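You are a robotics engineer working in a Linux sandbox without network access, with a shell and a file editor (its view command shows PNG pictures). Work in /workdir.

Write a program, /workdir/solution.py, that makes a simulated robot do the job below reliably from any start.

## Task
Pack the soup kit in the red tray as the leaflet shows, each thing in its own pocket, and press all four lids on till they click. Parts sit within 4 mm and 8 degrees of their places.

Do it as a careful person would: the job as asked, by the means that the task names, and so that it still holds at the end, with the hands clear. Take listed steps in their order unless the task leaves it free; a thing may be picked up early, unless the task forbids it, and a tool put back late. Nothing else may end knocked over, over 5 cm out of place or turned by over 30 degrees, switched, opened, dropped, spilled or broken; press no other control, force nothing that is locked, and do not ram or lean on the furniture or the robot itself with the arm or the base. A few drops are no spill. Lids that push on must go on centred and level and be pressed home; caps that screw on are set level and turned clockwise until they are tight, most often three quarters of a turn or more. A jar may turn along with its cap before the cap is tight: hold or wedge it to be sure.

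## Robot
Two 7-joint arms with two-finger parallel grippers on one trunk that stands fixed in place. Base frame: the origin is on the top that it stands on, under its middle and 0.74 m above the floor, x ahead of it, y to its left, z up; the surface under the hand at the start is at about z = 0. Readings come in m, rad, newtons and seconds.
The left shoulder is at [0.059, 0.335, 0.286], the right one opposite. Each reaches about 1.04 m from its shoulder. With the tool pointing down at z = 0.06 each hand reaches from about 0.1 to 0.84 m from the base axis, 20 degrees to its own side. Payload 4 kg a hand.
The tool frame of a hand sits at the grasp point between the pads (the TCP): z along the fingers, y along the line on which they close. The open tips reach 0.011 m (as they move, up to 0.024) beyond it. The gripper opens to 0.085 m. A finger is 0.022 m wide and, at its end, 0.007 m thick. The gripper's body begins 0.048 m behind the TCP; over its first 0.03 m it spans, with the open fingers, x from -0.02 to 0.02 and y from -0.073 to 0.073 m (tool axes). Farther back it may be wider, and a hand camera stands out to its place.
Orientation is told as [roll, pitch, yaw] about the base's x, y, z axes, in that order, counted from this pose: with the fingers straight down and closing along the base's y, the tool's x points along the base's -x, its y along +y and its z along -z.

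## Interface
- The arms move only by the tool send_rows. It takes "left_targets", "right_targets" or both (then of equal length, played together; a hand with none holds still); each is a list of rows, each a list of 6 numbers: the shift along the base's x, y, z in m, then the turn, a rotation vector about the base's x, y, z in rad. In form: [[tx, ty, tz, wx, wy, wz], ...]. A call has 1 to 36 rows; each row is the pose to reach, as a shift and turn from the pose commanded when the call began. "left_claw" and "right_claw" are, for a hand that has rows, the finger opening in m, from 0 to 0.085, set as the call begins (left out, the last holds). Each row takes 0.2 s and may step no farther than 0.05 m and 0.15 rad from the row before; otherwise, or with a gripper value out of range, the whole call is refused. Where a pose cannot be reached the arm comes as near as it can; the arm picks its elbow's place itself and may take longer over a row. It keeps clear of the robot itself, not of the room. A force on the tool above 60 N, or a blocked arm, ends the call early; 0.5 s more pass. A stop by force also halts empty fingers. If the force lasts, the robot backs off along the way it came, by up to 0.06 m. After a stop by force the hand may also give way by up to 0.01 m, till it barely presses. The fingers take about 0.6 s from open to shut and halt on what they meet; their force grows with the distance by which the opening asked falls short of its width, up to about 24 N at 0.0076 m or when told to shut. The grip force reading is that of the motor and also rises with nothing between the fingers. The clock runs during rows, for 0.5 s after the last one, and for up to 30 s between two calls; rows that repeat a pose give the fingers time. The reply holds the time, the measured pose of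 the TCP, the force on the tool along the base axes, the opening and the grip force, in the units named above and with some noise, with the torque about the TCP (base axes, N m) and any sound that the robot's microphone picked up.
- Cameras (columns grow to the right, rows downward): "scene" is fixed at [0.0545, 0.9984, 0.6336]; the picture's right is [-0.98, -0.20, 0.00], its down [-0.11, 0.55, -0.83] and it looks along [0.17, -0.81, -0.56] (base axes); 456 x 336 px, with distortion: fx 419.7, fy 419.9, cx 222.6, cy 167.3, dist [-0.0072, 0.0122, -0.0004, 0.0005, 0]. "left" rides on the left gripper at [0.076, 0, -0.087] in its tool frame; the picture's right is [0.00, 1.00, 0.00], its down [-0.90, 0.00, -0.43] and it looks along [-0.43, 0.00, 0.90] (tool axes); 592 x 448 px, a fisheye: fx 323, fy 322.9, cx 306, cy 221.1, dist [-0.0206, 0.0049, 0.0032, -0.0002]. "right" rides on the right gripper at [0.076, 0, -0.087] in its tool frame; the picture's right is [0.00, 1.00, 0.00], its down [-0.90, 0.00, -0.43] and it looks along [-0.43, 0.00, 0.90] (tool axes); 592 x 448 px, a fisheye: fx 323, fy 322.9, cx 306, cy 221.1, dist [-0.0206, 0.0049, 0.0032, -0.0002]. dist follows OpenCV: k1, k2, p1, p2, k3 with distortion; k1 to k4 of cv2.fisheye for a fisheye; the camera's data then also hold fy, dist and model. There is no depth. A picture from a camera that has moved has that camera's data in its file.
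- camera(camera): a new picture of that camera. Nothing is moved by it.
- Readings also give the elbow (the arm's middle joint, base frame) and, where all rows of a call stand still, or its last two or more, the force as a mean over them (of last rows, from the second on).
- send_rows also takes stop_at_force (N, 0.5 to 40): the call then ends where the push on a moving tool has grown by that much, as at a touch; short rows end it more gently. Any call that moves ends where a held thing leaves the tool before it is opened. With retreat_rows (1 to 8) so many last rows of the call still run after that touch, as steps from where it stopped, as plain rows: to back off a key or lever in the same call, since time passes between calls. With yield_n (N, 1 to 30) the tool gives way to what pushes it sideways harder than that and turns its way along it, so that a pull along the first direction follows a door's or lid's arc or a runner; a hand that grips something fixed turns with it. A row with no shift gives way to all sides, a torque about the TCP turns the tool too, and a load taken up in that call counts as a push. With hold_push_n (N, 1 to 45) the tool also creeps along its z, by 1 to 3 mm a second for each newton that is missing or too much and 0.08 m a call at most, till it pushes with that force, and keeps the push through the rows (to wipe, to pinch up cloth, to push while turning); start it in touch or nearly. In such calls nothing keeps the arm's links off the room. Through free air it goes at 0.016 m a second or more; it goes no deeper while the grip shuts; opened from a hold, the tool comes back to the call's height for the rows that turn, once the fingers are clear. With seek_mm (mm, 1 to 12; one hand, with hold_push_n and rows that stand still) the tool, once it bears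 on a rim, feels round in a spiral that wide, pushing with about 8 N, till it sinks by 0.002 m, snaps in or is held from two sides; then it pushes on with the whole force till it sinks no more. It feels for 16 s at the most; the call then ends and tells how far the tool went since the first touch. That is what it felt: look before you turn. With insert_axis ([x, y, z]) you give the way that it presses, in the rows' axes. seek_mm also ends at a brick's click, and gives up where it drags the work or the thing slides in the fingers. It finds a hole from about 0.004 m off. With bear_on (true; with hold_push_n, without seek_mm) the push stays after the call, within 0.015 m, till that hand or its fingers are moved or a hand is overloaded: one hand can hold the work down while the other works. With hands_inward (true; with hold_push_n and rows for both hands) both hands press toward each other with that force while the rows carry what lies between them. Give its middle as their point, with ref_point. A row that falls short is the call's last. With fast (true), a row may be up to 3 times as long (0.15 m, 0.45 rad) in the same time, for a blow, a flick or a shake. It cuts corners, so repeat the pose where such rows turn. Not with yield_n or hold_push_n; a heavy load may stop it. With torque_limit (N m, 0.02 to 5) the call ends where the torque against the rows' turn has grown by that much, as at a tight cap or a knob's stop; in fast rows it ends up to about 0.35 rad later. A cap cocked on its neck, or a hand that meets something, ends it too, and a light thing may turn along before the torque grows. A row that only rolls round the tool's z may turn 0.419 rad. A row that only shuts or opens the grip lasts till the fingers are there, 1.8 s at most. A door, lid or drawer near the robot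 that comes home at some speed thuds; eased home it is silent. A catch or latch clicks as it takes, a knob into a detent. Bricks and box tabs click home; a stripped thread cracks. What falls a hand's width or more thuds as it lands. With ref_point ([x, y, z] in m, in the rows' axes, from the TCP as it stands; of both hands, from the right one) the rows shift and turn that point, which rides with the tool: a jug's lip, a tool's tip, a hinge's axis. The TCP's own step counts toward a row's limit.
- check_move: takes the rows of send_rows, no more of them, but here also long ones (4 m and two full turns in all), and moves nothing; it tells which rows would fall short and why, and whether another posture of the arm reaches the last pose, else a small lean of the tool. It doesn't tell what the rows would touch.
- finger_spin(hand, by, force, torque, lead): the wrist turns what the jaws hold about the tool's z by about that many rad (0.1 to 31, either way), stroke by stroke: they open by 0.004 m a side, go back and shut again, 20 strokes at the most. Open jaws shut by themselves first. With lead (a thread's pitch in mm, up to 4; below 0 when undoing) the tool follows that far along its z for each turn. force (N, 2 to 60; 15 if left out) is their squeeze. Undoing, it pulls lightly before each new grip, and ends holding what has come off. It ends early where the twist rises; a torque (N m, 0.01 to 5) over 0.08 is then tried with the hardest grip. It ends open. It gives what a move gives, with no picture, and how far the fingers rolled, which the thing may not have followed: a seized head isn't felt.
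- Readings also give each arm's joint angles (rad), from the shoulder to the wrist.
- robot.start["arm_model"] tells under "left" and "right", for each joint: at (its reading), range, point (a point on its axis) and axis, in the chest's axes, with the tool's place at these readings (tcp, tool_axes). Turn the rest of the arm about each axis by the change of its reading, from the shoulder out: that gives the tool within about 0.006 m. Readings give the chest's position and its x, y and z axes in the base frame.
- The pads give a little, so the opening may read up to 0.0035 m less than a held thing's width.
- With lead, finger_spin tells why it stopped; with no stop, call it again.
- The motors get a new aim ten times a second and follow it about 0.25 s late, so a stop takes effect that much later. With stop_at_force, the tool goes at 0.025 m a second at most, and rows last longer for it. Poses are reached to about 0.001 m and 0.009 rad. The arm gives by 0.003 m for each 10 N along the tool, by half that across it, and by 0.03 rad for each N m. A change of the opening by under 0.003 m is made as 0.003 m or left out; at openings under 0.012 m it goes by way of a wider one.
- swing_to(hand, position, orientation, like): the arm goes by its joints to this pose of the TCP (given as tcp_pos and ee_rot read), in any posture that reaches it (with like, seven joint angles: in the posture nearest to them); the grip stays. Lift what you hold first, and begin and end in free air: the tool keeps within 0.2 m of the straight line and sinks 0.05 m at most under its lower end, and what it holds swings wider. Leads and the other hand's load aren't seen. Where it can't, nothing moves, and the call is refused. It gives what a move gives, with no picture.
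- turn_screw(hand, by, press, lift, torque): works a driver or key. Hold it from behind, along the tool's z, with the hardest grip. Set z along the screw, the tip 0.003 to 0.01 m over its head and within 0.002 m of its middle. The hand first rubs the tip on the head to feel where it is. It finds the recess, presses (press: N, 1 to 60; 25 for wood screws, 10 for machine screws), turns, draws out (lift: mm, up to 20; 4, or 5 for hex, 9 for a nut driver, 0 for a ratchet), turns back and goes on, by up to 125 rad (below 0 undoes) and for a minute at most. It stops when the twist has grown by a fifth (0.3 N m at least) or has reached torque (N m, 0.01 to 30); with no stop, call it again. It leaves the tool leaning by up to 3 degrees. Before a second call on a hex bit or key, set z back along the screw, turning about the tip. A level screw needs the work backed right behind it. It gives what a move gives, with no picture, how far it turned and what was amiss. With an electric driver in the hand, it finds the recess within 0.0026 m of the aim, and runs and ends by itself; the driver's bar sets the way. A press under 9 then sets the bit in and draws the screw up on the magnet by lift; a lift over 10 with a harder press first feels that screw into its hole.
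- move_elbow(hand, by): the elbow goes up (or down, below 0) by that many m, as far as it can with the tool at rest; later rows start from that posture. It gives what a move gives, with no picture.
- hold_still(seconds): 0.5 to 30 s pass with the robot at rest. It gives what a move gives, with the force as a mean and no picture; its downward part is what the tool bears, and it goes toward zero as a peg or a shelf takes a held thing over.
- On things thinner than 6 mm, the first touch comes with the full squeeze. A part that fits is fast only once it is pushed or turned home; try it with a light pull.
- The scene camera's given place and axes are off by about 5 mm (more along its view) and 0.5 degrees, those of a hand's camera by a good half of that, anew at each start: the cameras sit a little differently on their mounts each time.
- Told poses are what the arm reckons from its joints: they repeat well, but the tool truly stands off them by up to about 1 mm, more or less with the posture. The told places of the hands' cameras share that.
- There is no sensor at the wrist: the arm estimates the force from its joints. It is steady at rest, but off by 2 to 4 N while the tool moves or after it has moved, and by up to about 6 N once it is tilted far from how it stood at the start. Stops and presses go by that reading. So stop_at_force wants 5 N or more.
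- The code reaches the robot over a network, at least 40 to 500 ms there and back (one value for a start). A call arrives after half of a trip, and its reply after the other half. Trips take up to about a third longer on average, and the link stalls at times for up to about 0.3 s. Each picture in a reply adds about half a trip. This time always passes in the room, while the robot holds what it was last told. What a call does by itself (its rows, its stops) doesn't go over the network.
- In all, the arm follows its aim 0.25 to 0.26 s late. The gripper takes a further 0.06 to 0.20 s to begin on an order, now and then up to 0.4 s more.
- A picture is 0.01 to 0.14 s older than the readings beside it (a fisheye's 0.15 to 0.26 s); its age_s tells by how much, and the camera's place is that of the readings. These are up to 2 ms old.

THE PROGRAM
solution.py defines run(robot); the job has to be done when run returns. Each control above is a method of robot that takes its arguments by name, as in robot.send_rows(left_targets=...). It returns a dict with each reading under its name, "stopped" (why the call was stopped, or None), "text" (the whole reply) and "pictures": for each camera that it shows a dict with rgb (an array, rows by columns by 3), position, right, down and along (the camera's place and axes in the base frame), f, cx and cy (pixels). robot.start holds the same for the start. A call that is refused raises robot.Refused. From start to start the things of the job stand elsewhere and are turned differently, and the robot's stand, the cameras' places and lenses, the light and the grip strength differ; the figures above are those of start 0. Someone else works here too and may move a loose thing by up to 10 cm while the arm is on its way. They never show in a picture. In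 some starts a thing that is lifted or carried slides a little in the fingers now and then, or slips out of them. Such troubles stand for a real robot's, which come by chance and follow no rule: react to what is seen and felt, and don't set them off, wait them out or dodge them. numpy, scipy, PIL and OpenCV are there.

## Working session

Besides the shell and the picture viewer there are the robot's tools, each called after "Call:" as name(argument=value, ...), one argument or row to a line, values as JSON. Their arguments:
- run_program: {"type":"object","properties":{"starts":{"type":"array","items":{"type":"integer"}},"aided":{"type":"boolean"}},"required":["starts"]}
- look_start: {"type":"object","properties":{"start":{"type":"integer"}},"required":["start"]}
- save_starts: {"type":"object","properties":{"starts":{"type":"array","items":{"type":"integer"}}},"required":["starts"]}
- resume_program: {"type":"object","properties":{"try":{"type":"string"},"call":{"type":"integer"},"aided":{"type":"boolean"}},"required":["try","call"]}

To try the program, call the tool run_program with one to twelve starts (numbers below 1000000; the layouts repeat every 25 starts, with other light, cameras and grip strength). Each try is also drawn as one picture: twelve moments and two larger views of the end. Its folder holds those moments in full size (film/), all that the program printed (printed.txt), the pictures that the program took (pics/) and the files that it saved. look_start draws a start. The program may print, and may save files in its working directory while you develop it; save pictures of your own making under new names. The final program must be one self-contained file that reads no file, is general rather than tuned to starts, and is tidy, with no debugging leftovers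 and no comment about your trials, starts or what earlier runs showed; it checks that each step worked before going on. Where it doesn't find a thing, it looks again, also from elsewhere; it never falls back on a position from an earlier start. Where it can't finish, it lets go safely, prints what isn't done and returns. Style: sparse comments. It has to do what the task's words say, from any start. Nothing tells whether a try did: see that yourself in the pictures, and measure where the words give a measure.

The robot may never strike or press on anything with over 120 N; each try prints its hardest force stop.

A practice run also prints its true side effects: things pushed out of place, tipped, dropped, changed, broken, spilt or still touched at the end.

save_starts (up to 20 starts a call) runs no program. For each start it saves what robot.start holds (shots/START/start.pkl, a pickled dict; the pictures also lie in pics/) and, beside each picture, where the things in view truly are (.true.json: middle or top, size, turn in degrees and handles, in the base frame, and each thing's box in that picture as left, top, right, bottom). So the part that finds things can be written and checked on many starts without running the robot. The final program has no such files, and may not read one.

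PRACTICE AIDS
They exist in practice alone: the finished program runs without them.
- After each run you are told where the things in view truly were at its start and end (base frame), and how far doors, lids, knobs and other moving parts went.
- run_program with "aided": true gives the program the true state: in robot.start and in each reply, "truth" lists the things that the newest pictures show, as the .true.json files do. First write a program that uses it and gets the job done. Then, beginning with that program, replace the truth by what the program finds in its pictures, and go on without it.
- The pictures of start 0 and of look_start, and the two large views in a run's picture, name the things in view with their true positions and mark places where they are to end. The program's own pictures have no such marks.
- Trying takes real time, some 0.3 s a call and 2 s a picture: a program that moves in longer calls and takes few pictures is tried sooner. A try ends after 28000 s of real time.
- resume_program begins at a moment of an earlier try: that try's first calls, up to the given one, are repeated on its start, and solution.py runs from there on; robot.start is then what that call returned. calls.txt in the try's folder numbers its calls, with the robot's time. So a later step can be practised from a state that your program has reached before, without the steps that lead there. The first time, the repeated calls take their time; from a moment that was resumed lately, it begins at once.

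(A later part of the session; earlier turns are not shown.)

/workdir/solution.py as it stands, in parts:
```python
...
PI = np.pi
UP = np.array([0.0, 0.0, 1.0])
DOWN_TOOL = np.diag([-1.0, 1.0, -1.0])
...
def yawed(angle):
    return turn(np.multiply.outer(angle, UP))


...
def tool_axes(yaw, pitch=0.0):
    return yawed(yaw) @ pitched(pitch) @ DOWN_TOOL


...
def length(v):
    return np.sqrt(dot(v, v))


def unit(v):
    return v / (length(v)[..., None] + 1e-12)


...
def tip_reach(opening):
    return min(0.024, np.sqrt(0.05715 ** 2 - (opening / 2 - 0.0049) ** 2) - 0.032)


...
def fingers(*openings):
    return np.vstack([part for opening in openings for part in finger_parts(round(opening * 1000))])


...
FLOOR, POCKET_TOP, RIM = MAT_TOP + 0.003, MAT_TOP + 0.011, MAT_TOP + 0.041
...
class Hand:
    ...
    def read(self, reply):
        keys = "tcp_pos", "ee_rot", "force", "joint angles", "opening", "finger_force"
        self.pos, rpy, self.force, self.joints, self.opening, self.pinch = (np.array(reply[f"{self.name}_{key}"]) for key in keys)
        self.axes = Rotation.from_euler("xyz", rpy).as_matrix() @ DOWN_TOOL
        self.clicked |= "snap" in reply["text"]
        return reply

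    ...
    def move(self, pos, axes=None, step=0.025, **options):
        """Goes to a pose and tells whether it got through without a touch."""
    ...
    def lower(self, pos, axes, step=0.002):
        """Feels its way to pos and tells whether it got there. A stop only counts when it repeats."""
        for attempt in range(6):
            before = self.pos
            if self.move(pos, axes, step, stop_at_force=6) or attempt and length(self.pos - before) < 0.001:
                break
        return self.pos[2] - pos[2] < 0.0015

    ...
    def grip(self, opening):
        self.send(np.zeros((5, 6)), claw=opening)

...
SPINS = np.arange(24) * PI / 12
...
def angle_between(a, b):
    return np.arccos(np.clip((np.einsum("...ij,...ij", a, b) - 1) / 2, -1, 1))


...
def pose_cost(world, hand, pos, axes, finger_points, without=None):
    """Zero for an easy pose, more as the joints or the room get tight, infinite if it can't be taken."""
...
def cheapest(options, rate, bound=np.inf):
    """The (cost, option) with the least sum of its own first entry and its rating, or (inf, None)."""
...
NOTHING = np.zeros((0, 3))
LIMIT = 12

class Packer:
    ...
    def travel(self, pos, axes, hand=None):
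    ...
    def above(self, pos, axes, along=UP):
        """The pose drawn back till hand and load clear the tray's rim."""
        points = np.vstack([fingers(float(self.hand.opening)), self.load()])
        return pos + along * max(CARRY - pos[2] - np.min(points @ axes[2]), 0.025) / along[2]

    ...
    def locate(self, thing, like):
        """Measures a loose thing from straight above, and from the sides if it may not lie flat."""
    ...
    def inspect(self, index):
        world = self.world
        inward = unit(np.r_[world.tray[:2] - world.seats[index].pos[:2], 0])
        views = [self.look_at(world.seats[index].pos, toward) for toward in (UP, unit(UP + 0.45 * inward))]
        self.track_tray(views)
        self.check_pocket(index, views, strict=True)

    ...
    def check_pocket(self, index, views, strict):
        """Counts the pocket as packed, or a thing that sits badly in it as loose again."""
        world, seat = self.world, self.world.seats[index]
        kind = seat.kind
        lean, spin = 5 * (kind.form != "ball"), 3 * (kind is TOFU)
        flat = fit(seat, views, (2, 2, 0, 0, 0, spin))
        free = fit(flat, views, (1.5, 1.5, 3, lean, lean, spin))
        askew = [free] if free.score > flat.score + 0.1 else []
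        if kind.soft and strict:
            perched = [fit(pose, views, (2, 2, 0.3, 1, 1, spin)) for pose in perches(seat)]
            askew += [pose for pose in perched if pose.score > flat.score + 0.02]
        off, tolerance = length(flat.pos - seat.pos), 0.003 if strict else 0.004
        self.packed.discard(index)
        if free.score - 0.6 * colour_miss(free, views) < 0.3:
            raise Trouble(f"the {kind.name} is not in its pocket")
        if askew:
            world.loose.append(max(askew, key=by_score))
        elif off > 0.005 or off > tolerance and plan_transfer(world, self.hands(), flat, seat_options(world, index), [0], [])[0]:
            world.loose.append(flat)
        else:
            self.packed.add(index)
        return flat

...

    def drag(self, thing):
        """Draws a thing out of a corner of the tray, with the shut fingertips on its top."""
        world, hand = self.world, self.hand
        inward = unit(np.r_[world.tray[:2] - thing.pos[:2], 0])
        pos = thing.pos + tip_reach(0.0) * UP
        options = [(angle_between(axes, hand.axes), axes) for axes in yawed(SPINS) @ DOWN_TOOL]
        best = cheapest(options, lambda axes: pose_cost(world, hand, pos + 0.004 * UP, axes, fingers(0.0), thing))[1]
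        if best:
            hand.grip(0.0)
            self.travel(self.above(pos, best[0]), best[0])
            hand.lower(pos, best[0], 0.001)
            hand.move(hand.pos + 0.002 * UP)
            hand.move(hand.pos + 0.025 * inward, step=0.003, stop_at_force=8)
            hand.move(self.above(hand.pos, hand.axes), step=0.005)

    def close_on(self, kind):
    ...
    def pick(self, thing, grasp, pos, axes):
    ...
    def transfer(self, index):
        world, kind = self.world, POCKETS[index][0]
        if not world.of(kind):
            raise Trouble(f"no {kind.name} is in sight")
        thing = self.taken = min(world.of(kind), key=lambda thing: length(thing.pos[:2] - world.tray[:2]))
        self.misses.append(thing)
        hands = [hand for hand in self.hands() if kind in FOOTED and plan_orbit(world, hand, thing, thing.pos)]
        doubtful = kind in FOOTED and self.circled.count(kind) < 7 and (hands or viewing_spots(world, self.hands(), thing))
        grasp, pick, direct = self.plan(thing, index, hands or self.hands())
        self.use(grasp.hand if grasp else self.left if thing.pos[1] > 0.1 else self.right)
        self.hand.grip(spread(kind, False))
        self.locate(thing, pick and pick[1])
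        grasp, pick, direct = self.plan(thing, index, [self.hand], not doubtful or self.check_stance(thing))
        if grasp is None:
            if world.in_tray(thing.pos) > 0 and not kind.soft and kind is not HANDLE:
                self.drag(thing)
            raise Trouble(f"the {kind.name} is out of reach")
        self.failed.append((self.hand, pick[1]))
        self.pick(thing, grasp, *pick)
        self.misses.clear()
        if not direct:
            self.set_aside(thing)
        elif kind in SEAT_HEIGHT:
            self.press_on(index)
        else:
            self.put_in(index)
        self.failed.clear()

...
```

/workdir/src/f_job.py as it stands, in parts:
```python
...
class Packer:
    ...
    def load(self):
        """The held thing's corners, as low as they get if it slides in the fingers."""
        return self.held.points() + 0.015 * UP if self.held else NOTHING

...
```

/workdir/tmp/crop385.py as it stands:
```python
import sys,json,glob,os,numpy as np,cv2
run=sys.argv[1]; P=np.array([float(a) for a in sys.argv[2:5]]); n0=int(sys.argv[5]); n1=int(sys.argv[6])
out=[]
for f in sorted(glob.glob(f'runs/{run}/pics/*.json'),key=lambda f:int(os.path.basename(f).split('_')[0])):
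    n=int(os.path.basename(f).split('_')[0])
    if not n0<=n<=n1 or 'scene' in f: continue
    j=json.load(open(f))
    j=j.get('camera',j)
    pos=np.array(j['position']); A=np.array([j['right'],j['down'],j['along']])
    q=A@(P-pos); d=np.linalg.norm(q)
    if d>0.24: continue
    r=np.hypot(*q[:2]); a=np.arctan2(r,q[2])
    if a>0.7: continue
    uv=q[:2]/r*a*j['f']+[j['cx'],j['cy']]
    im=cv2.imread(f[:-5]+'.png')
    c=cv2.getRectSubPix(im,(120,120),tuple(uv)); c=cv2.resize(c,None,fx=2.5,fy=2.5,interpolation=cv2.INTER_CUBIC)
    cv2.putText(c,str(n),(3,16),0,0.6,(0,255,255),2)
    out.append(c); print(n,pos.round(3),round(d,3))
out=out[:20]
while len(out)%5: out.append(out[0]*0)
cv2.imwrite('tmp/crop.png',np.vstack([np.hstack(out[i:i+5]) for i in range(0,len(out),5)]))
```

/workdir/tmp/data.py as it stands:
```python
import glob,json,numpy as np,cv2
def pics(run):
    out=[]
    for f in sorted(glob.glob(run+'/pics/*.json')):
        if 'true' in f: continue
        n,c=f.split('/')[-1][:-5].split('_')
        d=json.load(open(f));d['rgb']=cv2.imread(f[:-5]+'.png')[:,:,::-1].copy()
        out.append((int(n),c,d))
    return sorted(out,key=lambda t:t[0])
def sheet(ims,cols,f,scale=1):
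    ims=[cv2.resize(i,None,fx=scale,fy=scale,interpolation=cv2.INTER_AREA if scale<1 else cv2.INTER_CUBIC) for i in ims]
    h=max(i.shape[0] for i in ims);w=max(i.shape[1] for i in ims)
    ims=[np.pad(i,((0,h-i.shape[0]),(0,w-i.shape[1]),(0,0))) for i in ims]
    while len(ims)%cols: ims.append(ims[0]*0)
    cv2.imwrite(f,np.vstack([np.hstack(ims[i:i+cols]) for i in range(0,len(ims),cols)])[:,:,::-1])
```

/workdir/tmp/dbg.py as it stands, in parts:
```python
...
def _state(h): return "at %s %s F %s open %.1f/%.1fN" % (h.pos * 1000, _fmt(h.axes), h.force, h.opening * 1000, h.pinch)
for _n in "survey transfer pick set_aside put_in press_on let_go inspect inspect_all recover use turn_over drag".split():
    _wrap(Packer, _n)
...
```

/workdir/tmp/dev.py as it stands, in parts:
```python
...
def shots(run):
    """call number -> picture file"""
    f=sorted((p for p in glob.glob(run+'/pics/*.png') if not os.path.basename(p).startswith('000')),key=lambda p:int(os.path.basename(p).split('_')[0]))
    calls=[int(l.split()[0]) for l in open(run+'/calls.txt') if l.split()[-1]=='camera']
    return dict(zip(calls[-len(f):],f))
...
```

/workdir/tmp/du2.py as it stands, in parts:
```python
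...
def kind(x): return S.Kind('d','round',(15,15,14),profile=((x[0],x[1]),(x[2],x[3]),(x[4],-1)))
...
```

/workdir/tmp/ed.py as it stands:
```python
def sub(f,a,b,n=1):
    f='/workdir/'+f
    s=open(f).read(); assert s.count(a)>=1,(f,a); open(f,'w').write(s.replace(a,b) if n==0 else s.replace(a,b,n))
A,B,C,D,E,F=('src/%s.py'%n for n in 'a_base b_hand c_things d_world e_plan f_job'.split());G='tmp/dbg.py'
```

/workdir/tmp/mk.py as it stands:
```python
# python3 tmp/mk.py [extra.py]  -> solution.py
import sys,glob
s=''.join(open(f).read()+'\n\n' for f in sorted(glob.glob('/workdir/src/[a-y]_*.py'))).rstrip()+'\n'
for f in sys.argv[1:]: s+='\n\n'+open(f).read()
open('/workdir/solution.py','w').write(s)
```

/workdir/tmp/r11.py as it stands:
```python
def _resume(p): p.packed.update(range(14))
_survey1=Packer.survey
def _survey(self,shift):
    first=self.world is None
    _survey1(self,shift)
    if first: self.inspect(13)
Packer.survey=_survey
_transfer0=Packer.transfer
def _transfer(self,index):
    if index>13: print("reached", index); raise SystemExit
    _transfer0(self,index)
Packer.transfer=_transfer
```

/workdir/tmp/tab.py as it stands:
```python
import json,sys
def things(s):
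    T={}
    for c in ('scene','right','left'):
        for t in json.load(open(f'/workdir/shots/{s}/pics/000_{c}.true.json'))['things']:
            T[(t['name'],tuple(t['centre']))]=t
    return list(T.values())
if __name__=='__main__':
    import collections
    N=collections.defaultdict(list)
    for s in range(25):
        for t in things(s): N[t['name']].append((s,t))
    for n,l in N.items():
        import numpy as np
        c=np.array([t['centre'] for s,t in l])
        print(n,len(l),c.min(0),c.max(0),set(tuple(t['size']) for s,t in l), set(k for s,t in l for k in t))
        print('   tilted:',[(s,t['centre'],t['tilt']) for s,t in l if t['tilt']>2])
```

```bash
cd /workdir/tmp && python3 - <<'E'
from ed import *
sub(F,"pose.score > flat.score + 0.02]","pose.score > flat.score + 0.03]")
sub(F,'''    def drag(self, thing):
        """Draws a thing out of a corner of the tray, with the shut fingertips on its top."""
        world, hand = self.world, self.hand
        inward = unit(np.r_[world.tray[:2] - thing.pos[:2], 0])
        pos = thing.pos + tip_reach(0.0) * UP
        options = [(angle_between(axes, hand.axes), axes) for axes in yawed(SPINS) @ DOWN_TOOL]
        best = cheapest(options, lambda axes: pose_cost(world, hand, pos + 0.004 * UP, axes, fingers(0.0), thing))[1]
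        if best:
            hand.grip(0.0)
            self.travel(self.above(pos, best[0]), best[0])
            hand.lower(pos, best[0], 0.001)
            hand.move(hand.pos + 0.002 * UP)
            hand.move(hand.pos + 0.025 * inward, step=0.003, stop_at_force=8)
            hand.move(self.above(hand.pos, hand.axes), step=0.005)
''','''    def stroke(self, thing, start, yaws, way, dip=0.0):
        """Draws the shut fingertips along from start, feeling for a top as deep as dip. Tells whether there is room."""
        hand, pos = self.hand, start + tip_reach(0.0) * UP
        options = [(angle_between(axes, hand.axes), axes) for axes in tool_axes(yaws)]
        best = cheapest(options, lambda axes: pose_cost(self.world, hand, pos, axes, fingers(0.0), thing))[1]
        if best:
            hand.grip(0.0)
            self.travel(self.above(pos, best[0]), best[0])
            hand.lower(pos - dip * UP, best[0], 0.001)
            hand.move(hand.pos + dip / 2 * UP)
            hand.move(hand.pos + way, step=0.002, stop_at_force=8)
            hand.move(self.above(hand.pos, hand.axes), step=0.005)
        return bool(best)

    def drag(self, thing):
        """Draws a thing out of a corner of the tray by its top."""
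        inward = unit(np.r_[self.world.tray[:2] - thing.pos[:2], 0])
        self.stroke(thing, thing.pos + 0.004 * UP, SPINS, 0.025 * inward, dip=0.004)

    def ease_in(self, thing):
        """Pushes a thing off its pocket's rim by its raised side, so high up that it is free once it drops."""
        half, normal = thing.kind.half, thing.axes[:, 2]
        downhill = unit(normal * [1, 1, 0])
        crest = thing.pos + half[2] * normal + half[0] * unit(UP - normal[2] * normal)
        start = np.r_[(crest - 0.016 * downhill)[:2], FLOOR + 2 * half[2] + 0.0035]
        yaws = np.arctan2(downhill[1], downhill[0]) + np.array([0, PI])
        self.failed.append((self.hand, self.hand.axes))
        return self.stroke(thing, start, yaws, 0.009 * downhill - 0.002 * UP)
''')
sub(F,'''        self.locate(thing, pick and pick[1])
''','''        self.locate(thing, pick and pick[1])
        nearly_in = kind.soft and length(thing.pos - world.seats[index].pos) < 0.008
        if nearly_in and len(self.failed) < 3 and 0.1 < thing.tilt < 0.6 and self.ease_in(thing):
            world.loose.remove(thing)
            return self.inspect(index)
''')
sub(G,'turn_over drag"','turn_over drag ease_in"')
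E
cd .. && python3 tmp/mk.py tmp/dbg.py tmp/r11.py && python3 -c "
import ast;ast.parse(open('solution.py').read())" && sed -i 's/^LIMIT = 12/LIMIT = 1/' solution.py
```

```text
(no output)
```

Call:
resume_program(
  try="071_start385",
  call=731,
  aided=true,
)

```text
start 385: the program ran to its end; ended at 1713 s after 117 calls; force stops 0; side effects: none; picture: runs/073_start385/film.png
truly, at the start (base frame, m): black soup ball middle [0.168, 0.345, 0.013], turned 65.0 degrees; black soup ball middle [0.229, 0.407, 0.023], turned -93.0 degrees; black soup ball middle [0.23, 0.482, 0.023], turned -78.0 degrees; white fish ball middle [0.146, 0.449, 0.013], turned -43.0 degrees; white fish ball middle [0.312, 0.407, 0.023], turned -78.0 degrees; white fish ball middle [0.31, 0.479, 0.023], turned -83.0 degrees; fried tofu piece middle [0.394, 0.353, 0.022], turned 153.0 degrees; fried tofu piece middle [0.391, 0.404, 0.022], turned -99.0 degrees; dumpling middle [0.473, 0.33, 0.024], turned -91.0 degrees; dumpling middle [0.506, 0.401, 0.024], turned -10.0 degrees; small lime middle [0.161, 0.512, 0.013], turned -29.0 degrees; braised quail egg middle [0.561, 0.509, 0.011], turned -34.0 degrees; white seasoning pot middle [0.168, 0.244, 0.013], turned 62.0 degrees; yellow seasoning pot middle [0.171, 0.07, 0.013], turned 41.0 degrees; blue seasoning pot middle [0.227, 0.315, 0.023], turned -177.0 degrees; pot lid middle [0.188, -0.007, 0.013], turned -64.0 degrees
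truly, at the end (base frame, m): black soup ball middle [0.365, 0.256, 0.026], turned -11.0 degrees; black soup ball middle [0.366, 0.215, 0.026], turned -47.0 degrees; black soup ball middle [0.365, 0.173, 0.026], turned -47.0 degrees; white fish ball middle [0.323, 0.172, 0.026], turned -24.0 degrees; white fish ball middle [0.323, 0.256, 0.026], turned -92.0 degrees; white fish ball middle [0.323, 0.215, 0.026], turned 98.0 degrees; fried tofu piece middle [0.326, 0.089, 0.025], turned -180.0 degrees; fried tofu piece middle [0.327, 0.128, 0.025], turned -90.0 degrees; dumpling middle [0.473, 0.33, 0.024], turned -91.0 degrees; dumpling middle [0.506, 0.401, 0.024], turned -10.0 degrees; small lime middle [0.161, 0.512, 0.013], turned -29.0 degrees; braised quail egg middle [0.561, 0.509, 0.011], turned -34.0 degrees; white seasoning pot middle [0.431, 0.247, 0.026], turned 1.0 degrees; yellow seasoning pot middle [0.432, 0.188, 0.026], turned 12.0 degrees; blue seasoning pot middle [0.433, 0.13, 0.026], turned 167.0 degrees; pot lid middle [0.432, 0.188, 0.037], turned -80.0 degrees
117 reached 14
```

```bash
cd /workdir && tail -n +6 runs/073_start385/log.txt | head -60 | cut -c1-220
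```

```text
  87 1650.5  inspect 13
  94 1673.7   track_tray 383.1 172.7 0.18 
  94 1673.7    fit in check_pocket <tofu [326.4 129.   25. ] tilt 0 yaw 92 s0.64> moved [ 1.2 -1.5  0. ] colour 0.05  | true fried tofu piece [0.6 2.  4. ]
  94 1673.7    fit in check_pocket <tofu [327.1 131.1  26.9] tilt 14 yaw 91 s0.75> moved [0.7 2.1 1.9] colour 0.05  | true fried tofu piece [-0.1 -0.1  2.1]
  94 1673.7    fit in check_pocket <tofu [327.3 131.4  28.7] tilt 15 yaw 90 s0.75> moved [ 2.1  1.  -0.3] colour 0.06  | true fried tofu piece [-0.3 -0.4  0.3]
  94 1673.7    fit in check_pocket <tofu [325.2 129.   28.7] tilt 13 yaw 92 s0.58> moved [ 0.  -1.5 -0.3] colour 0.04  | true fried tofu piece [1.8 2.  0.3]
  94 1673.7    fit in check_pocket <tofu [327.2 128.9  28.9] tilt 13 yaw 91 s0.49> moved [ 2.  -1.5 -0.1] colour 0.05  | true fried tofu piece [-0.2  2.1  0.1]
  94 1673.7    fit in check_pocket <tofu [328.3 128.9  28.9] tilt 12 yaw 89 s0.50> moved [ 3.1 -1.6 -0.1] colour 0.04  | true fried tofu piece [-1.3  2.1  0.1]
  94 1673.7   check_pocket <tofu [326.4 129.   25. ] tilt 0 yaw 92 s0.64> TRUE TILT 17 
  94 1673.7  transfer 13
  94 1673.7   plan [None, None, False] 
  94 1673.7   use left
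  95 1677.1   grip 42.0 -> at [320.7 125.5  92.9] ax(yaw -135 slant 0) F [ 0.7  0.5 -0.8] open 42.4/0.1N 
 104 1688.1   locate <tofu [327.3 131.5  27.6] tilt 14 yaw -180 s0.67> | true fried tofu piece [-0.3 -0.5  1.4] 
 104 1688.1   ease_in <tofu [327.3 131.5  27.6] tilt 14 yaw -180 s0.67>
 105 1692.2    grip 0.0 -> at [327.6 124.9  95. ] ax(yaw -90 slant 0) F [-1.2 -1.8 -0.9] open 0.0/26.3N 
 108 1700.5    lower True to [327.8 159.1  64.5] at [327.9 158.8  65.5] ax(yaw -91 slant 0) F [-0.5 -0.5 -0.6] open 0.0/25.7N 
 111 1705.8   inspect 13
 117 1712.4    track_tray 383.2 172.1 0.34 
 117 1712.4     fit in check_pocket <tofu [327.1 128.2  25. ] tilt 0 yaw 90 s0.76> moved [ 1.7 -1.5  0. ] colour 0.02  | true fried tofu piece [-0.1 -0.2  0. ]
 117 1712.4     fit in check_pocket <tofu [326.9 127.9  23.2] tilt 1 yaw 90 s0.77> moved [-0.2 -0.3 -1.8] colour 0.02  | true fried tofu piece [0.1 0.1 1.8]
 117 1712.4     fit in check_pocket <tofu [327.6 130.1  28.8] tilt 15 yaw 90 s0.61> moved [ 2.1  0.3 -0.2] colour 0.03  | true fried tofu piece [-0.6 -2.1 -3.8]
 117 1712.4     fit in check_pocket <tofu [325.8 128.   28.6] tilt 14 yaw 89 s0.64> moved [ 0.3 -1.8 -0.4] colour 0.03  | true fried tofu piece [ 1.2  0.  -3.6]
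 117 1712.4     fit in check_pocket <tofu [327.  127.1  28.8] tilt 12 yaw 91 s0.64> moved [ 1.5 -2.7 -0.2] colour 0.02  | true fried tofu piece [ 0.   0.9 -3.8]
 117 1712.4     fit in check_pocket <tofu [327.6 128.2  28.8] tilt 13 yaw 91 s0.51> moved [ 2.1 -1.6 -0.2] colour 0.03  | true fried tofu piece [-0.6 -0.2 -3.8]
 117 1712.4    check_pocket <tofu [327.1 128.2  25. ] tilt 0 yaw 90 s0.76> TRUE TILT 0 
 117 1712.4  PRINT reached 14
```

```bash
cd /workdir/tmp && python3 - <<'E'
from ed import *
sub(F,"        self.failed.append((self.hand, self.hand.axes))\n        return self.stroke(thing, start, yaws, 0.009 * downhill - 0.002 * UP)","        return self.stroke(thing, start, yaws, 0.008 * downhill - 0.002 * UP)")
sub(F,"if nearly_in and len(self.failed) < 3 and","if nearly_in and len(self.misses) < 4 and")
E
cd .. && python3 tmp/mk.py && cp -r src tmp/src_v11 && python3 -c "import solution; print(solution.LIMIT)" && diff <(cat runs/071_start385/solution.py) solution.py; (python3 -m pyflakes solution.py 2>/dev/null || true)
```

```text
12
151,153c151,159
<         hidden = np.zeros(rgb.shape[:2], np.uint8)
<         for part in finger_parts(round(hand.opening * 1000)) + [PALM]:
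<             uv = self.project(hand.pos + part @ hand.axes.T)
---
>         v, u = np.indices(rgb.shape[:2])
>         self.free = np.pad(np.uint8(np.hypot(u - self.centre[0], v - self.centre[1]) < 321)[4:-4, 4:-4], 4)
>         self.hide(finger_parts(round(hand.opening * 1000)) + [PALM])
> 
>     def hide(self, parts):
>         """Masks out convex parts, given as points in the tool frame."""
>         hidden = np.zeros_like(self.free)
>         for part in parts:
>             uv = self.project(self.hand.pos + part @ self.hand.axes.T)
155,158c161
<         v, u = np.indices(hidden.shape)
<         hidden[np.hypot(u - self.centre[0], v - self.centre[1]) > 325] = 1
<         hidden[[0, -1]] = hidden[:, [0, -1]] = 1
<         self.free = 1 - cv2.dilate(hidden, np.ones((7, 7)))
---
>         self.free &= 1 - cv2.dilate(hidden, np.ones((7, 7)))
277a281
>     found &= found.reshape(-1, 50).sum(1).repeat(50) > 4
679a684,691
> def perches(seat):
>     """The poses of a thing that has one side on its pocket's rim."""
>     kind, rim = seat.kind, POCKET_TOP - FLOOR
>     lean = np.arcsin(rim / (kind.width * kind.profile[-1][0]))
>     sides = ring(4 if kind.form == "box" else 6) @ seat.axes.T
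>     return [Thing(kind, seat.pos + rim / 2 * UP, turn(lean * np.cross(side, UP)) @ seat.axes) for side in sides]
> 
> 
1320c1332
<         self.check_pocket(index, views, 0.003)
---
>         self.check_pocket(index, views, strict=True)
1331c1343
<             self.check_pocket(index, world.best_views(views, world.seats[index].pos, 3), 0.004)
---
>             self.check_pocket(index, world.best_views(views, world.seats[index].pos, 3), strict=False)
1333c1345
<     def check_pocket(self, index, views, tolerance):
---
>     def check_pocket(self, index, views, strict):
1340c1352,1356
<         off = length(flat.pos - seat.pos)
---
>         askew = [free] if free.score > flat.score + 0.1 else []
>         if kind.soft and strict:
>             perched = [fit(pose, views, (2, 2, 0.3, 1, 1, spin)) for pose in perches(seat)]
>             askew += [pose for pose in perched if pose.score > flat.score + 0.03]
>         off, tolerance = length(flat.pos - seat.pos), 0.003 if strict else 0.004
1344,1345c1360,1361
<         if free.score > flat.score + 0.1:
<             world.loose.append(free)
---
>         if askew:
>             world.loose.append(max(askew, key=by_score))
1376,1382c1392,1396
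<     def drag(self, thing):
<         """Draws a thing out of a corner of the tray, with the shut fingertips on its top."""
<         world, hand = self.world, self.hand
<         inward = unit(np.r_[world.tray[:2] - thing.pos[:2], 0])
<         pos = thing.pos + tip_reach(0.0) * UP
<         options = [(angle_between(axes, hand.axes), axes) for axes in yawed(SPINS) @ DOWN_TOOL]
<         best = cheapest(options, lambda axes: pose_cost(world, hand, pos + 0.004 * UP, axes, fingers(0.0), thing))[1]
---
>     def stroke(self, thing, start, yaws, way, dip=0.0):
>         """Draws the shut fingertips along from start, feeling for a top as deep as dip. Tells whether there is room."""
>         hand, pos = self.hand, start + tip_reach(0.0) * UP
>         options = [(angle_between(axes, hand.axes), axes) for axes in tool_axes(yaws)]
>         best = cheapest(options, lambda axes: pose_cost(self.world, hand, pos, axes, fingers(0.0), thing))[1]
1386,1388c1400,1402
<             hand.lower(pos, best[0], 0.001)
<             hand.move(hand.pos + 0.002 * UP)
<             hand.move(hand.pos + 0.025 * inward, step=0.003, stop_at_force=8)
---
>             hand.lower(pos - dip * UP, best[0], 0.001)
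>             hand.move(hand.pos + dip / 2 * UP)
>             hand.move(hand.pos + way, step=0.002, stop_at_force=8)
1389a1404,1418
>         return bool(best)
> 
>     def drag(self, thing):
>         """Draws a thing out of a corner of the tray by its top."""
>         inward = unit(np.r_[self.world.tray[:2] - thing.pos[:2], 0])
>         self.stroke(thing, thing.pos + 0.004 * UP, SPINS, 0.025 * inward, dip=0.004)
> 
>     def ease_in(self, thing):
>         """Pushes a thing off its pocket's rim by its raised side, so high up that it is free once it drops."""
>         half, normal = thing.kind.half, thing.axes[:, 2]
>         downhill = unit(normal * [1, 1, 0])
>         crest = thing.pos + half[2] * normal + half[0] * unit(UP - normal[2] * normal)
>         start = np.r_[(crest - 0.016 * downhill)[:2], FLOOR + 2 * half[2] + 0.0035]
>         yaws = np.arctan2(downhill[1], downhill[0]) + np.array([0, PI])
>         return self.stroke(thing, start, yaws, 0.008 * downhill - 0.002 * UP)
1465a1495,1496
>         if seat.kind not in SEAT_HEIGHT:  # the lids are clear
>             view.hide([self.held.points()])
1548a1580,1583
>         nearly_in = kind.soft and length(thing.pos - world.seats[index].pos) < 0.008
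>         if nearly_in and len(self.misses) < 4 and 0.1 < thing.tilt < 0.6 and self.ease_in(thing):
>             world.loose.remove(thing)
>             return self.inspect(index)
```

Call:
run_program(
  starts=[410,402,406,414,419,424],
)

```text
start 410: the program ran to its end; ended at 2384 s after 1481 calls; force stops 0; side effects: none; picture: runs/074_start410/film.png
truly, at the start (base frame, m): black soup ball middle [0.168, 0.345, 0.013], turned 65.0 degrees; black soup ball middle [0.229, 0.407, 0.023], turned -93.0 degrees; black soup ball middle [0.23, 0.482, 0.023], turned -78.0 degrees; white fish ball middle [0.146, 0.449, 0.013], turned -43.0 degrees; white fish ball middle [0.312, 0.407, 0.023], turned -78.0 degrees; white fish ball middle [0.31, 0.479, 0.023], turned -83.0 degrees; fried tofu piece middle [0.394, 0.353, 0.022], turned 153.0 degrees; fried tofu piece middle [0.391, 0.404, 0.022], turned -99.0 degrees; dumpling middle [0.473, 0.33, 0.024], turned -91.0 degrees; dumpling middle [0.506, 0.401, 0.024], turned -10.0 degrees; small lime middle [0.161, 0.512, 0.013], turned -29.0 degrees; braised quail egg middle [0.561, 0.509, 0.011], turned -34.0 degrees; white seasoning pot middle [0.168, 0.244, 0.013], turned 62.0 degrees; yellow seasoning pot middle [0.171, 0.07, 0.013], turned 41.0 degrees; blue seasoning pot middle [0.227, 0.315, 0.023], turned -177.0 degrees; pot lid middle [0.188, -0.007, 0.013], turned -64.0 degrees
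truly, at the end (base frame, m): black soup ball middle [0.365, 0.257, 0.026], turned -14.0 degrees; black soup ball middle [0.367, 0.215, 0.026], turned -47.0 degrees; black soup ball middle [0.366, 0.169, 0.026], turned -47.0 degrees; white fish ball middle [0.324, 0.171, 0.026], turned -23.0 degrees; white fish ball middle [0.326, 0.257, 0.026], turned -92.0 degrees; white fish ball middle [0.326, 0.213, 0.026], turned 98.0 degrees; fried tofu piece middle [0.328, 0.087, 0.025], turned 180.0 degrees; fried tofu piece middle [0.327, 0.13, 0.025], turned -90.0 degrees; dumpling middle [0.373, 0.087, 0.027], turned -92.0 degrees; dumpling middle [0.373, 0.129, 0.027], turned 21.0 degrees; small lime middle [0.415, 0.084, 0.026], turned -29.0 degrees; braised quail egg middle [0.449, 0.086, 0.025], turned -45.0 degrees; white seasoning pot middle [0.433, 0.246, 0.026], turned 0.0 degrees; yellow seasoning pot middle [0.433, 0.187, 0.026], turned 57.0 degrees; blue seasoning pot middle [0.433, 0.13, 0.026], turned 168.0 degrees; pot lid middle [0.433, 0.187, 0.037], turned -15.0 degrees
Trouble: stopped in row 11 (right hand): the held thing left the tool; the commanded pose is now the measured one
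The kit is packed and all four lids have clicked.

start 402: the program ran to its end; ended at 2688 s after 1315 calls; force stops 0; side effects: none; picture: runs/074_start402/film.png
truly, at the start (base frame, m): black soup ball middle [0.241, 0.297, 0.023], turned -178.0 degrees; black soup ball middle [0.229, 0.407, 0.023], turned -93.0 degrees; black soup ball middle [0.229, 0.482, 0.023], turned -78.0 degrees; white fish ball middle [0.14, 0.251, 0.013], turned -62.0 degrees; white fish ball middle [0.312, 0.408, 0.023], turned -78.0 degrees; white fish ball middle [0.139, 0.367, 0.013], turned 59.0 degrees; fried tofu piece middle [0.42, 0.342, 0.022], turned -81.0 degrees; fried tofu piece middle [0.421, 0.458, 0.022], turned 1.0 degrees; dumpling middle [0.358, 0.358, 0.024], turned -28.0 degrees; dumpling middle [0.486, 0.427, 0.024], turned -129.0 degrees; small lime middle [0.368, 0.499, 0.023], turned -15.0 degrees; braised quail egg middle [0.487, 0.498, 0.022], turned -144.0 degrees; white seasoning pot middle [0.232, 0.17, 0.023], turned -90.0 degrees; yellow seasoning pot middle [0.179, 0.099, 0.018], turned 44.0 degrees; blue seasoning pot middle [0.138, 0.451, 0.013], turned 123.0 degrees; pot lid middle [0.278, -0.056, 0.015], turned -152.0 degrees
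truly, at the end (base frame, m): black soup ball middle [0.363, 0.256, 0.026], turned -101.0 degrees; black soup ball middle [0.362, 0.212, 0.026], turned -64.0 degrees; black soup ball middle [0.362, 0.172, 0.026], turned -48.0 degrees; white fish ball middle [0.321, 0.213, 0.026], turned -48.0 degrees; white fish ball middle [0.322, 0.256, 0.026], turned -108.0 degrees; white fish ball middle [0.322, 0.171, 0.026], turned 44.0 degrees; fried tofu piece middle [0.323, 0.088, 0.025], turned -90.0 degrees; fried tofu piece middle [0.323, 0.131, 0.025], turned -1.0 degrees; dumpling middle [0.368, 0.088, 0.027], turned -14.0 degrees; dumpling middle [0.369, 0.13, 0.027], turned -145.0 degrees; small lime middle [0.411, 0.086, 0.026], turned 0.0 degrees; braised quail egg middle [0.446, 0.086, 0.025], turned -174.0 degrees; white seasoning pot middle [0.429, 0.246, 0.026], turned -135.0 degrees; yellow seasoning pot middle [0.429, 0.187, 0.026], turned 13.0 degrees; blue seasoning pot middle [0.429, 0.129, 0.026], turned 135.0 degrees; pot lid middle [0.429, 0.246, 0.037], turned 163.0 degrees
Trouble: the pot lid has slid in the fingers
The kit is packed and all four lids have clicked.

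start 406: the program ran to its end; ended at 3816 s after 2021 calls; force stops 0; side effects: none; picture: runs/074_start406/film.png
truly, at the start (base frame, m): black soup ball middle [0.252, 0.386, 0.023], turned 146.0 degrees; black soup ball middle [0.152, 0.345, 0.013], turned 57.0 degrees; black soup ball middle [0.229, 0.482, 0.023], turned -78.0 degrees; white fish ball middle [0.311, 0.335, 0.023], turned -89.0 degrees; white fish ball middle [0.312, 0.408, 0.023], turned -78.0 degrees; white fish ball middle [0.31, 0.479, 0.023], turned -83.0 degrees; fried tofu piece middle [0.391, 0.331, 0.022], turned -115.0 degrees; fried tofu piece middle [0.418, 0.486, 0.022], turned -111.0 degrees; dumpling middle [0.472, 0.33, 0.024], turned -91.0 degrees; dumpling middle [0.419, 0.396, 0.024], turned 16.0 degrees; small lime middle [0.375, 0.54, 0.013], turned 75.0 degrees; braised quail egg middle [0.561, 0.527, 0.012], turned -168.0 degrees; white seasoning pot middle [0.167, 0.421, 0.013], turned -54.0 degrees; yellow seasoning pot middle [0.172, 0.165, 0.013], turned 89.0 degrees; blue seasoning pot middle [0.232, 0.322, 0.023], turned -106.0 degrees; pot lid middle [0.178, -0.025, 0.011], turned 116.0 degrees
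truly, at the end (base frame, m): black soup ball middle [0.369, 0.255, 0.026], turned -153.0 degrees; black soup ball middle [0.37, 0.212, 0.026], turned 7.0 degrees; black soup ball middle [0.37, 0.17, 0.026], turned -47.0 degrees; white fish ball middle [0.328, 0.255, 0.026], turned -133.0 degrees; white fish ball middle [0.328, 0.214, 0.026], turned -167.0 degrees; white fish ball middle [0.329, 0.17, 0.026], turned -53.0 degrees; fried tofu piece middle [0.329, 0.085, 0.025], turned -90.0 degrees; fried tofu piece middle [0.331, 0.128, 0.025], turned -90.0 degrees; dumpling middle [0.376, 0.086, 0.027], turned -75.0 degrees; dumpling middle [0.375, 0.128, 0.027], turned -14.0 degrees; small lime middle [0.419, 0.083, 0.026], turned 56.0 degrees; braised quail egg middle [0.453, 0.084, 0.025], turned -162.0 degrees; white seasoning pot middle [0.436, 0.244, 0.026], turned -68.0 degrees; yellow seasoning pot middle [0.436, 0.185, 0.026], turned 115.0 degrees; blue seasoning pot middle [0.436, 0.129, 0.026], turned -122.0 degrees; pot lid middle [0.436, 0.185, 0.037], turned 90.0 degrees
Trouble: the pot lid does not go on
Trouble: the pot lid does not go on
Trouble: stopped in row 6 (left hand): the held thing left the tool; the commanded pose is now the measured one
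The kit is packed and all four lids have clicked.

start 414: the program ran to its end; ended at 3507 s after 1729 calls; force stops 0; side effects: none; picture: runs/074_start414/film.png
truly, at the start (base frame, m): black soup ball middle [0.137, 0.28, 0.013], turned 105.0 degrees; black soup ball middle [0.229, 0.407, 0.023], turned -93.0 degrees; black soup ball middle [0.23, 0.482, 0.023], turned -78.0 degrees; white fish ball middle [0.311, 0.334, 0.023], turned -89.0 degrees; white fish ball middle [0.152, 0.445, 0.013], turned -135.0 degrees; white fish ball middle [0.156, 0.342, 0.013], turned -36.0 degrees; fried tofu piece middle [0.38, 0.339, 0.022], turned 159.0 degrees; fried tofu piece middle [0.391, 0.404, 0.022], turned -99.0 degrees; dumpling middle [0.473, 0.33, 0.024], turned -91.0 degrees; dumpling middle [0.507, 0.424, 0.024], turned 66.0 degrees; small lime middle [0.384, 0.461, 0.023], turned 123.0 degrees; braised quail egg middle [0.543, 0.518, 0.011], turned 76.0 degrees; white seasoning pot middle [0.227, 0.22, 0.023], turned 141.0 degrees; yellow seasoning pot middle [0.221, 0.074, 0.023], turned -74.0 degrees; blue seasoning pot middle [0.138, 0.188, 0.013], turned -91.0 degrees; pot lid middle [0.254, -0.115, 0.015], turned -96.0 degrees
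truly, at the end (base frame, m): black soup ball middle [0.365, 0.253, 0.026], turned 88.0 degrees; black soup ball middle [0.365, 0.213, 0.026], turned -45.0 degrees; black soup ball middle [0.366, 0.171, 0.026], turned -47.0 degrees; white fish ball middle [0.322, 0.254, 0.026], turned -133.0 degrees; white fish ball middle [0.323, 0.17, 0.026], turned -118.0 degrees; white fish ball middle [0.324, 0.211, 0.026], turned -64.0 degrees; fried tofu piece middle [0.327, 0.086, 0.029], turned 93.0 degrees; fried tofu piece middle [0.391, 0.404, 0.022], turned -99.0 degrees; dumpling middle [0.473, 0.33, 0.024], turned -91.0 degrees; dumpling middle [0.507, 0.424, 0.024], turned 66.0 degrees; small lime middle [0.384, 0.461, 0.023], turned 123.0 degrees; braised quail egg middle [0.543, 0.518, 0.011], turned 76.0 degrees; white seasoning pot middle [0.43, 0.245, 0.026], turned 82.0 degrees; yellow seasoning pot middle [0.432, 0.187, 0.026], turned -88.0 degrees; blue seasoning pot middle [0.432, 0.13, 0.026], turned -75.0 degrees; pot lid middle [0.43, 0.245, 0.037], turned -140.0 degrees
Trouble: the tofu is out of reach
Trouble: the tofu is out of reach
Trouble: the tofu is out of reach
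Trouble: the tofu is out of reach
Trouble: the tofu is out of reach
Trouble: the tofu is out of reach
Trouble: the tofu is out of reach
Trouble: the tofu is out of reach
Trouble: the tofu is out of reach
Trouble: the tofu is out of reach
Trouble: the tofu is out of reach
Trouble: the tofu is out of reach
Trouble: the tofu is out of reach
Not done: tofu, tofu, dumpling, dumpling, lime, egg, tray lid

start 419: the program ran to its end; ended at 2108 s after 1239 calls; force stops 0; side effects: none; picture: runs/074_start419/film.png
truly, at the start (base frame, m): black soup ball middle [0.134, 0.27, 0.013], turned 131.0 degrees; black soup ball middle [0.229, 0.307, 0.023], turned -93.0 degrees; black soup ball middle [0.23, 0.382, 0.023], turned -78.0 degrees; white fish ball middle [0.311, 0.234, 0.023], turned -89.0 degrees; white fish ball middle [0.148, 0.086, 0.013], turned -60.0 degrees; white fish ball middle [0.158, 0.363, 0.013], turned 118.0 degrees; fried tofu piece middle [0.405, 0.223, 0.022], turned -105.0 degrees; fried tofu piece middle [0.444, 0.308, 0.022], turned 64.0 degrees; dumpling middle [0.473, 0.23, 0.024], turned -91.0 degrees; dumpling middle [0.462, 0.455, 0.014], turned 13.0 degrees; small lime middle [0.362, 0.393, 0.023], turned -93.0 degrees; braised quail egg middle [0.495, 0.291, 0.022], turned 139.0 degrees; white seasoning pot middle [0.255, 0.081, 0.023], turned 7.0 degrees; yellow seasoning pot middle [0.149, -0.064, 0.013], turned -18.0 degrees; blue seasoning pot middle [0.164, 0.174, 0.013], turned 92.0 degrees; pot lid middle [0.178, 0.023, 0.011], turned 0.0 degrees
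truly, at the end (base frame, m): black soup ball middle [0.365, 0.114, 0.026], turned 116.0 degrees; black soup ball middle [0.364, 0.156, 0.026], turned -34.0 degrees; black soup ball middle [0.364, 0.07, 0.026], turned -123.0 degrees; white fish ball middle [0.322, 0.154, 0.026], turned -133.0 degrees; white fish ball middle [0.322, 0.112, 0.026], turned -46.0 degrees; white fish ball middle [0.323, 0.072, 0.026], turned 106.0 degrees; fried tofu piece middle [0.325, -0.014, 0.025], turned 180.0 degrees; fried tofu piece middle [0.325, 0.028, 0.025], turned 90.0 degrees; dumpling middle [0.37, -0.014, 0.027], turned -75.0 degrees; dumpling middle [0.371, 0.029, 0.027], turned -150.0 degrees; small lime middle [0.415, -0.016, 0.026], turned -75.0 degrees; braised quail egg middle [0.448, -0.014, 0.025], turned 124.0 degrees; white seasoning pot middle [0.431, 0.145, 0.026], turned -54.0 degrees; yellow seasoning pot middle [0.431, 0.086, 0.026], turned -31.0 degrees; blue seasoning pot middle [0.432, 0.028, 0.026], turned 122.0 degrees; pot lid middle [0.431, 0.145, 0.037], turned -53.0 degrees
Trouble: the white pot has moved
The kit is packed and all four lids have clicked.

start 424: the program ran to its end; ended at 2882 s after 1417 calls; force stops 0; side effects: none; picture: runs/074_start424/film.png
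truly, at the start (base frame, m): black soup ball middle [0.164, 0.45, 0.013], turned 1.0 degrees; black soup ball middle [0.147, 0.243, 0.013], turned -1.0 degrees; black soup ball middle [0.23, 0.482, 0.023], turned -78.0 degrees; white fish ball middle [0.311, 0.334, 0.023], turned -89.0 degrees; white fish ball middle [0.312, 0.407, 0.023], turned -78.0 degrees; white fish ball middle [0.148, 0.358, 0.013], turned -159.0 degrees; fried tofu piece middle [0.391, 0.321, 0.022], turned 109.0 degrees; fried tofu piece middle [0.406, 0.453, 0.022], turned -72.0 degrees; dumpling middle [0.457, 0.356, 0.024], turned 107.0 degrees; dumpling middle [0.501, 0.413, 0.024], turned 61.0 degrees; small lime middle [0.387, 0.533, 0.013], turned -39.0 degrees; braised quail egg middle [0.507, 0.512, 0.022], turned -95.0 degrees; white seasoning pot middle [0.232, 0.17, 0.023], turned -90.0 degrees; yellow seasoning pot middle [0.179, -0.036, 0.018], turned -150.0 degrees; blue seasoning pot middle [0.22, 0.419, 0.023], turned 137.0 degrees; pot lid middle [0.26, -0.082, 0.015], turned 43.0 degrees
truly, at the end (base frame, m): black soup ball middle [0.363, 0.171, 0.026], turned 2.0 degrees; black soup ball middle [0.364, 0.255, 0.026], turned -60.0 degrees; black soup ball middle [0.365, 0.212, 0.026], turned -36.0 degrees; white fish ball middle [0.323, 0.256, 0.026], turned -133.0 degrees; white fish ball middle [0.324, 0.212, 0.026], turned -168.0 degrees; white fish ball middle [0.322, 0.17, 0.026], turned 169.0 degrees; fried tofu piece middle [0.325, 0.087, 0.025], turned 89.0 degrees; fried tofu piece middle [0.324, 0.129, 0.025], turned 0.0 degrees; dumpling middle [0.371, 0.087, 0.027], turned 122.0 degrees; dumpling middle [0.371, 0.128, 0.027], turned 46.0 degrees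; small lime middle [0.414, 0.085, 0.026], turned -25.0 degrees; braised quail egg middle [0.447, 0.084, 0.025], turned -124.0 degrees; white seasoning pot middle [0.431, 0.244, 0.026], turned -45.0 degrees; yellow seasoning pot middle [0.43, 0.186, 0.026], turned 159.0 degrees; blue seasoning pot middle [0.431, 0.128, 0.026], turned 133.0 degrees; pot lid middle [0.431, 0.244, 0.037], turned -47.0 degrees
Trouble: stopped in row 9 (right hand): the held thing left the tool; the commanded pose is now the measured one
Trouble: the blue pot was missed
The kit is packed and all four lids have clicked.
```

```bash
cd /workdir/tmp && python3 -c "
from dev import *
f=shots('/workdir/runs/074_start414');import pickle
for k,v in f.items():
    if 640<k<900:
        d=json.load(open(v[:-4]+'.json'));print(k,os.path.basename(v),np.round(np.array(d['position'])*1000))
" | head -70; cd ..; python3 tmp/crop385.py 074_start414 0.327 0.086 0.035 700 900 | tr '\n' ';'
```

```text
647 698_left.png [230. 483. 192.]
658 709_left.png [178. 468. 187.]
678 729_left.png [269. -10. 194.]
684 736_left.png [195. -31. 171.]
693 745_left.png [371. 171. 198.]
705 757_left.png [363. 171. 195.]
708 760_left.png [413. 184. 193.]
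715 767_left.png [379. 340. 191.]
720 773_left.png [307. 366. 171.]
729 782_left.png [352. 129. 203.]
739 792_left.png [323.  87. 194.]
742 795_left.png [357. 147. 179.]
748 801_right.png [326.  86. 197.]
752 805_right.png [327. 198. 155.]
756 810_right.png [355. -30. 202.]
764 818_left.png [330. 607. 394.]
767 821_right.png [ 388. -183.  319.]
770 824_right.png [ 228. -103.  319.]
773 827_right.png [228. 157. 319.]
776 830_right.png [347. 238. 320.]
779 833_right.png [207.  78. 320.]
782 836_right.png [ 237. -161.  320.]
785 839_right.png [ 308. -341.  320.]
788 842_right.png [328. 171. 189.]
791 845_right.png [267. 250. 299.]
794 849_right.png [388. 230. 189.]
797 852_right.png [308. 290. 299.]
800 855_right.png [448. 170. 190.]
803 858_right.png [508.  90. 299.]
806 861_right.png [387. 110. 190.]
809 864_right.png [468.  50. 300.]
813 868_left.png [347. 297. 320.]
816 871_left.png [317. 516. 319.]
819 874_left.png [447. 518. 319.]
822 877_left.png [317. 438. 319.]
829 885_right.png [325.  86. 198.]
833 889_right.png [326. 198. 156.]
837 893_right.png [356. -29. 201.]
845 901_left.png [329. 607. 393.]
848 904_right.png [ 404. -229.  320.]
851 907_right.png [ 245. -149.  319.]
854 910_right.png [244. 111. 319.]
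857 913_right.png [364. 191. 319.]
860 916_right.png [224.  31. 319.]
863 919_right.png [ 254. -208.  319.]
866 922_right.png [ 324. -388.  319.]
869 926_right.png [327. 172. 190.]
872 929_right.png [267. 252. 300.]
875 932_right.png [387. 232. 189.]
878 935_right.png [308. 293. 299.]
881 938_right.png [448. 172. 189.]
884 941_right.png [508.  92. 299.]
887 944_right.png [388. 112. 189.]
890 947_right.png [468.  52. 299.]
894 951_left.png [364. 251. 319.]
897 954_left.png [334. 470. 319.]
729 [ 0.269 -0.01   0.194] 0.195;736 [ 0.195 -0.031  0.171] 0.223;782 [0.352 0.129 0.203] 0.175;792 [0.323 0.087 0.194] 0.159;795 [0.357 0.147 0.179] 0.16;801 [0.326 0.086 0.197] 0.162;805 [0.327 0.198 0.155] 0.164;810 [ 0.355 -0.03   0.202] 0.205;842 [0.328 0.171 0.189] 0.176;849 [0.388 0.23  0.189] 0.22;855 [0.448 0.17  0.19 ] 0.213;861 [0.387 0.11  0.19 ] 0.168;885 [0.325 0.086 0.198] 0.163;889 [0.326 0.198 0.156] 0.165;893 [ 0.356 -0.029  0.201] 0.204;
```

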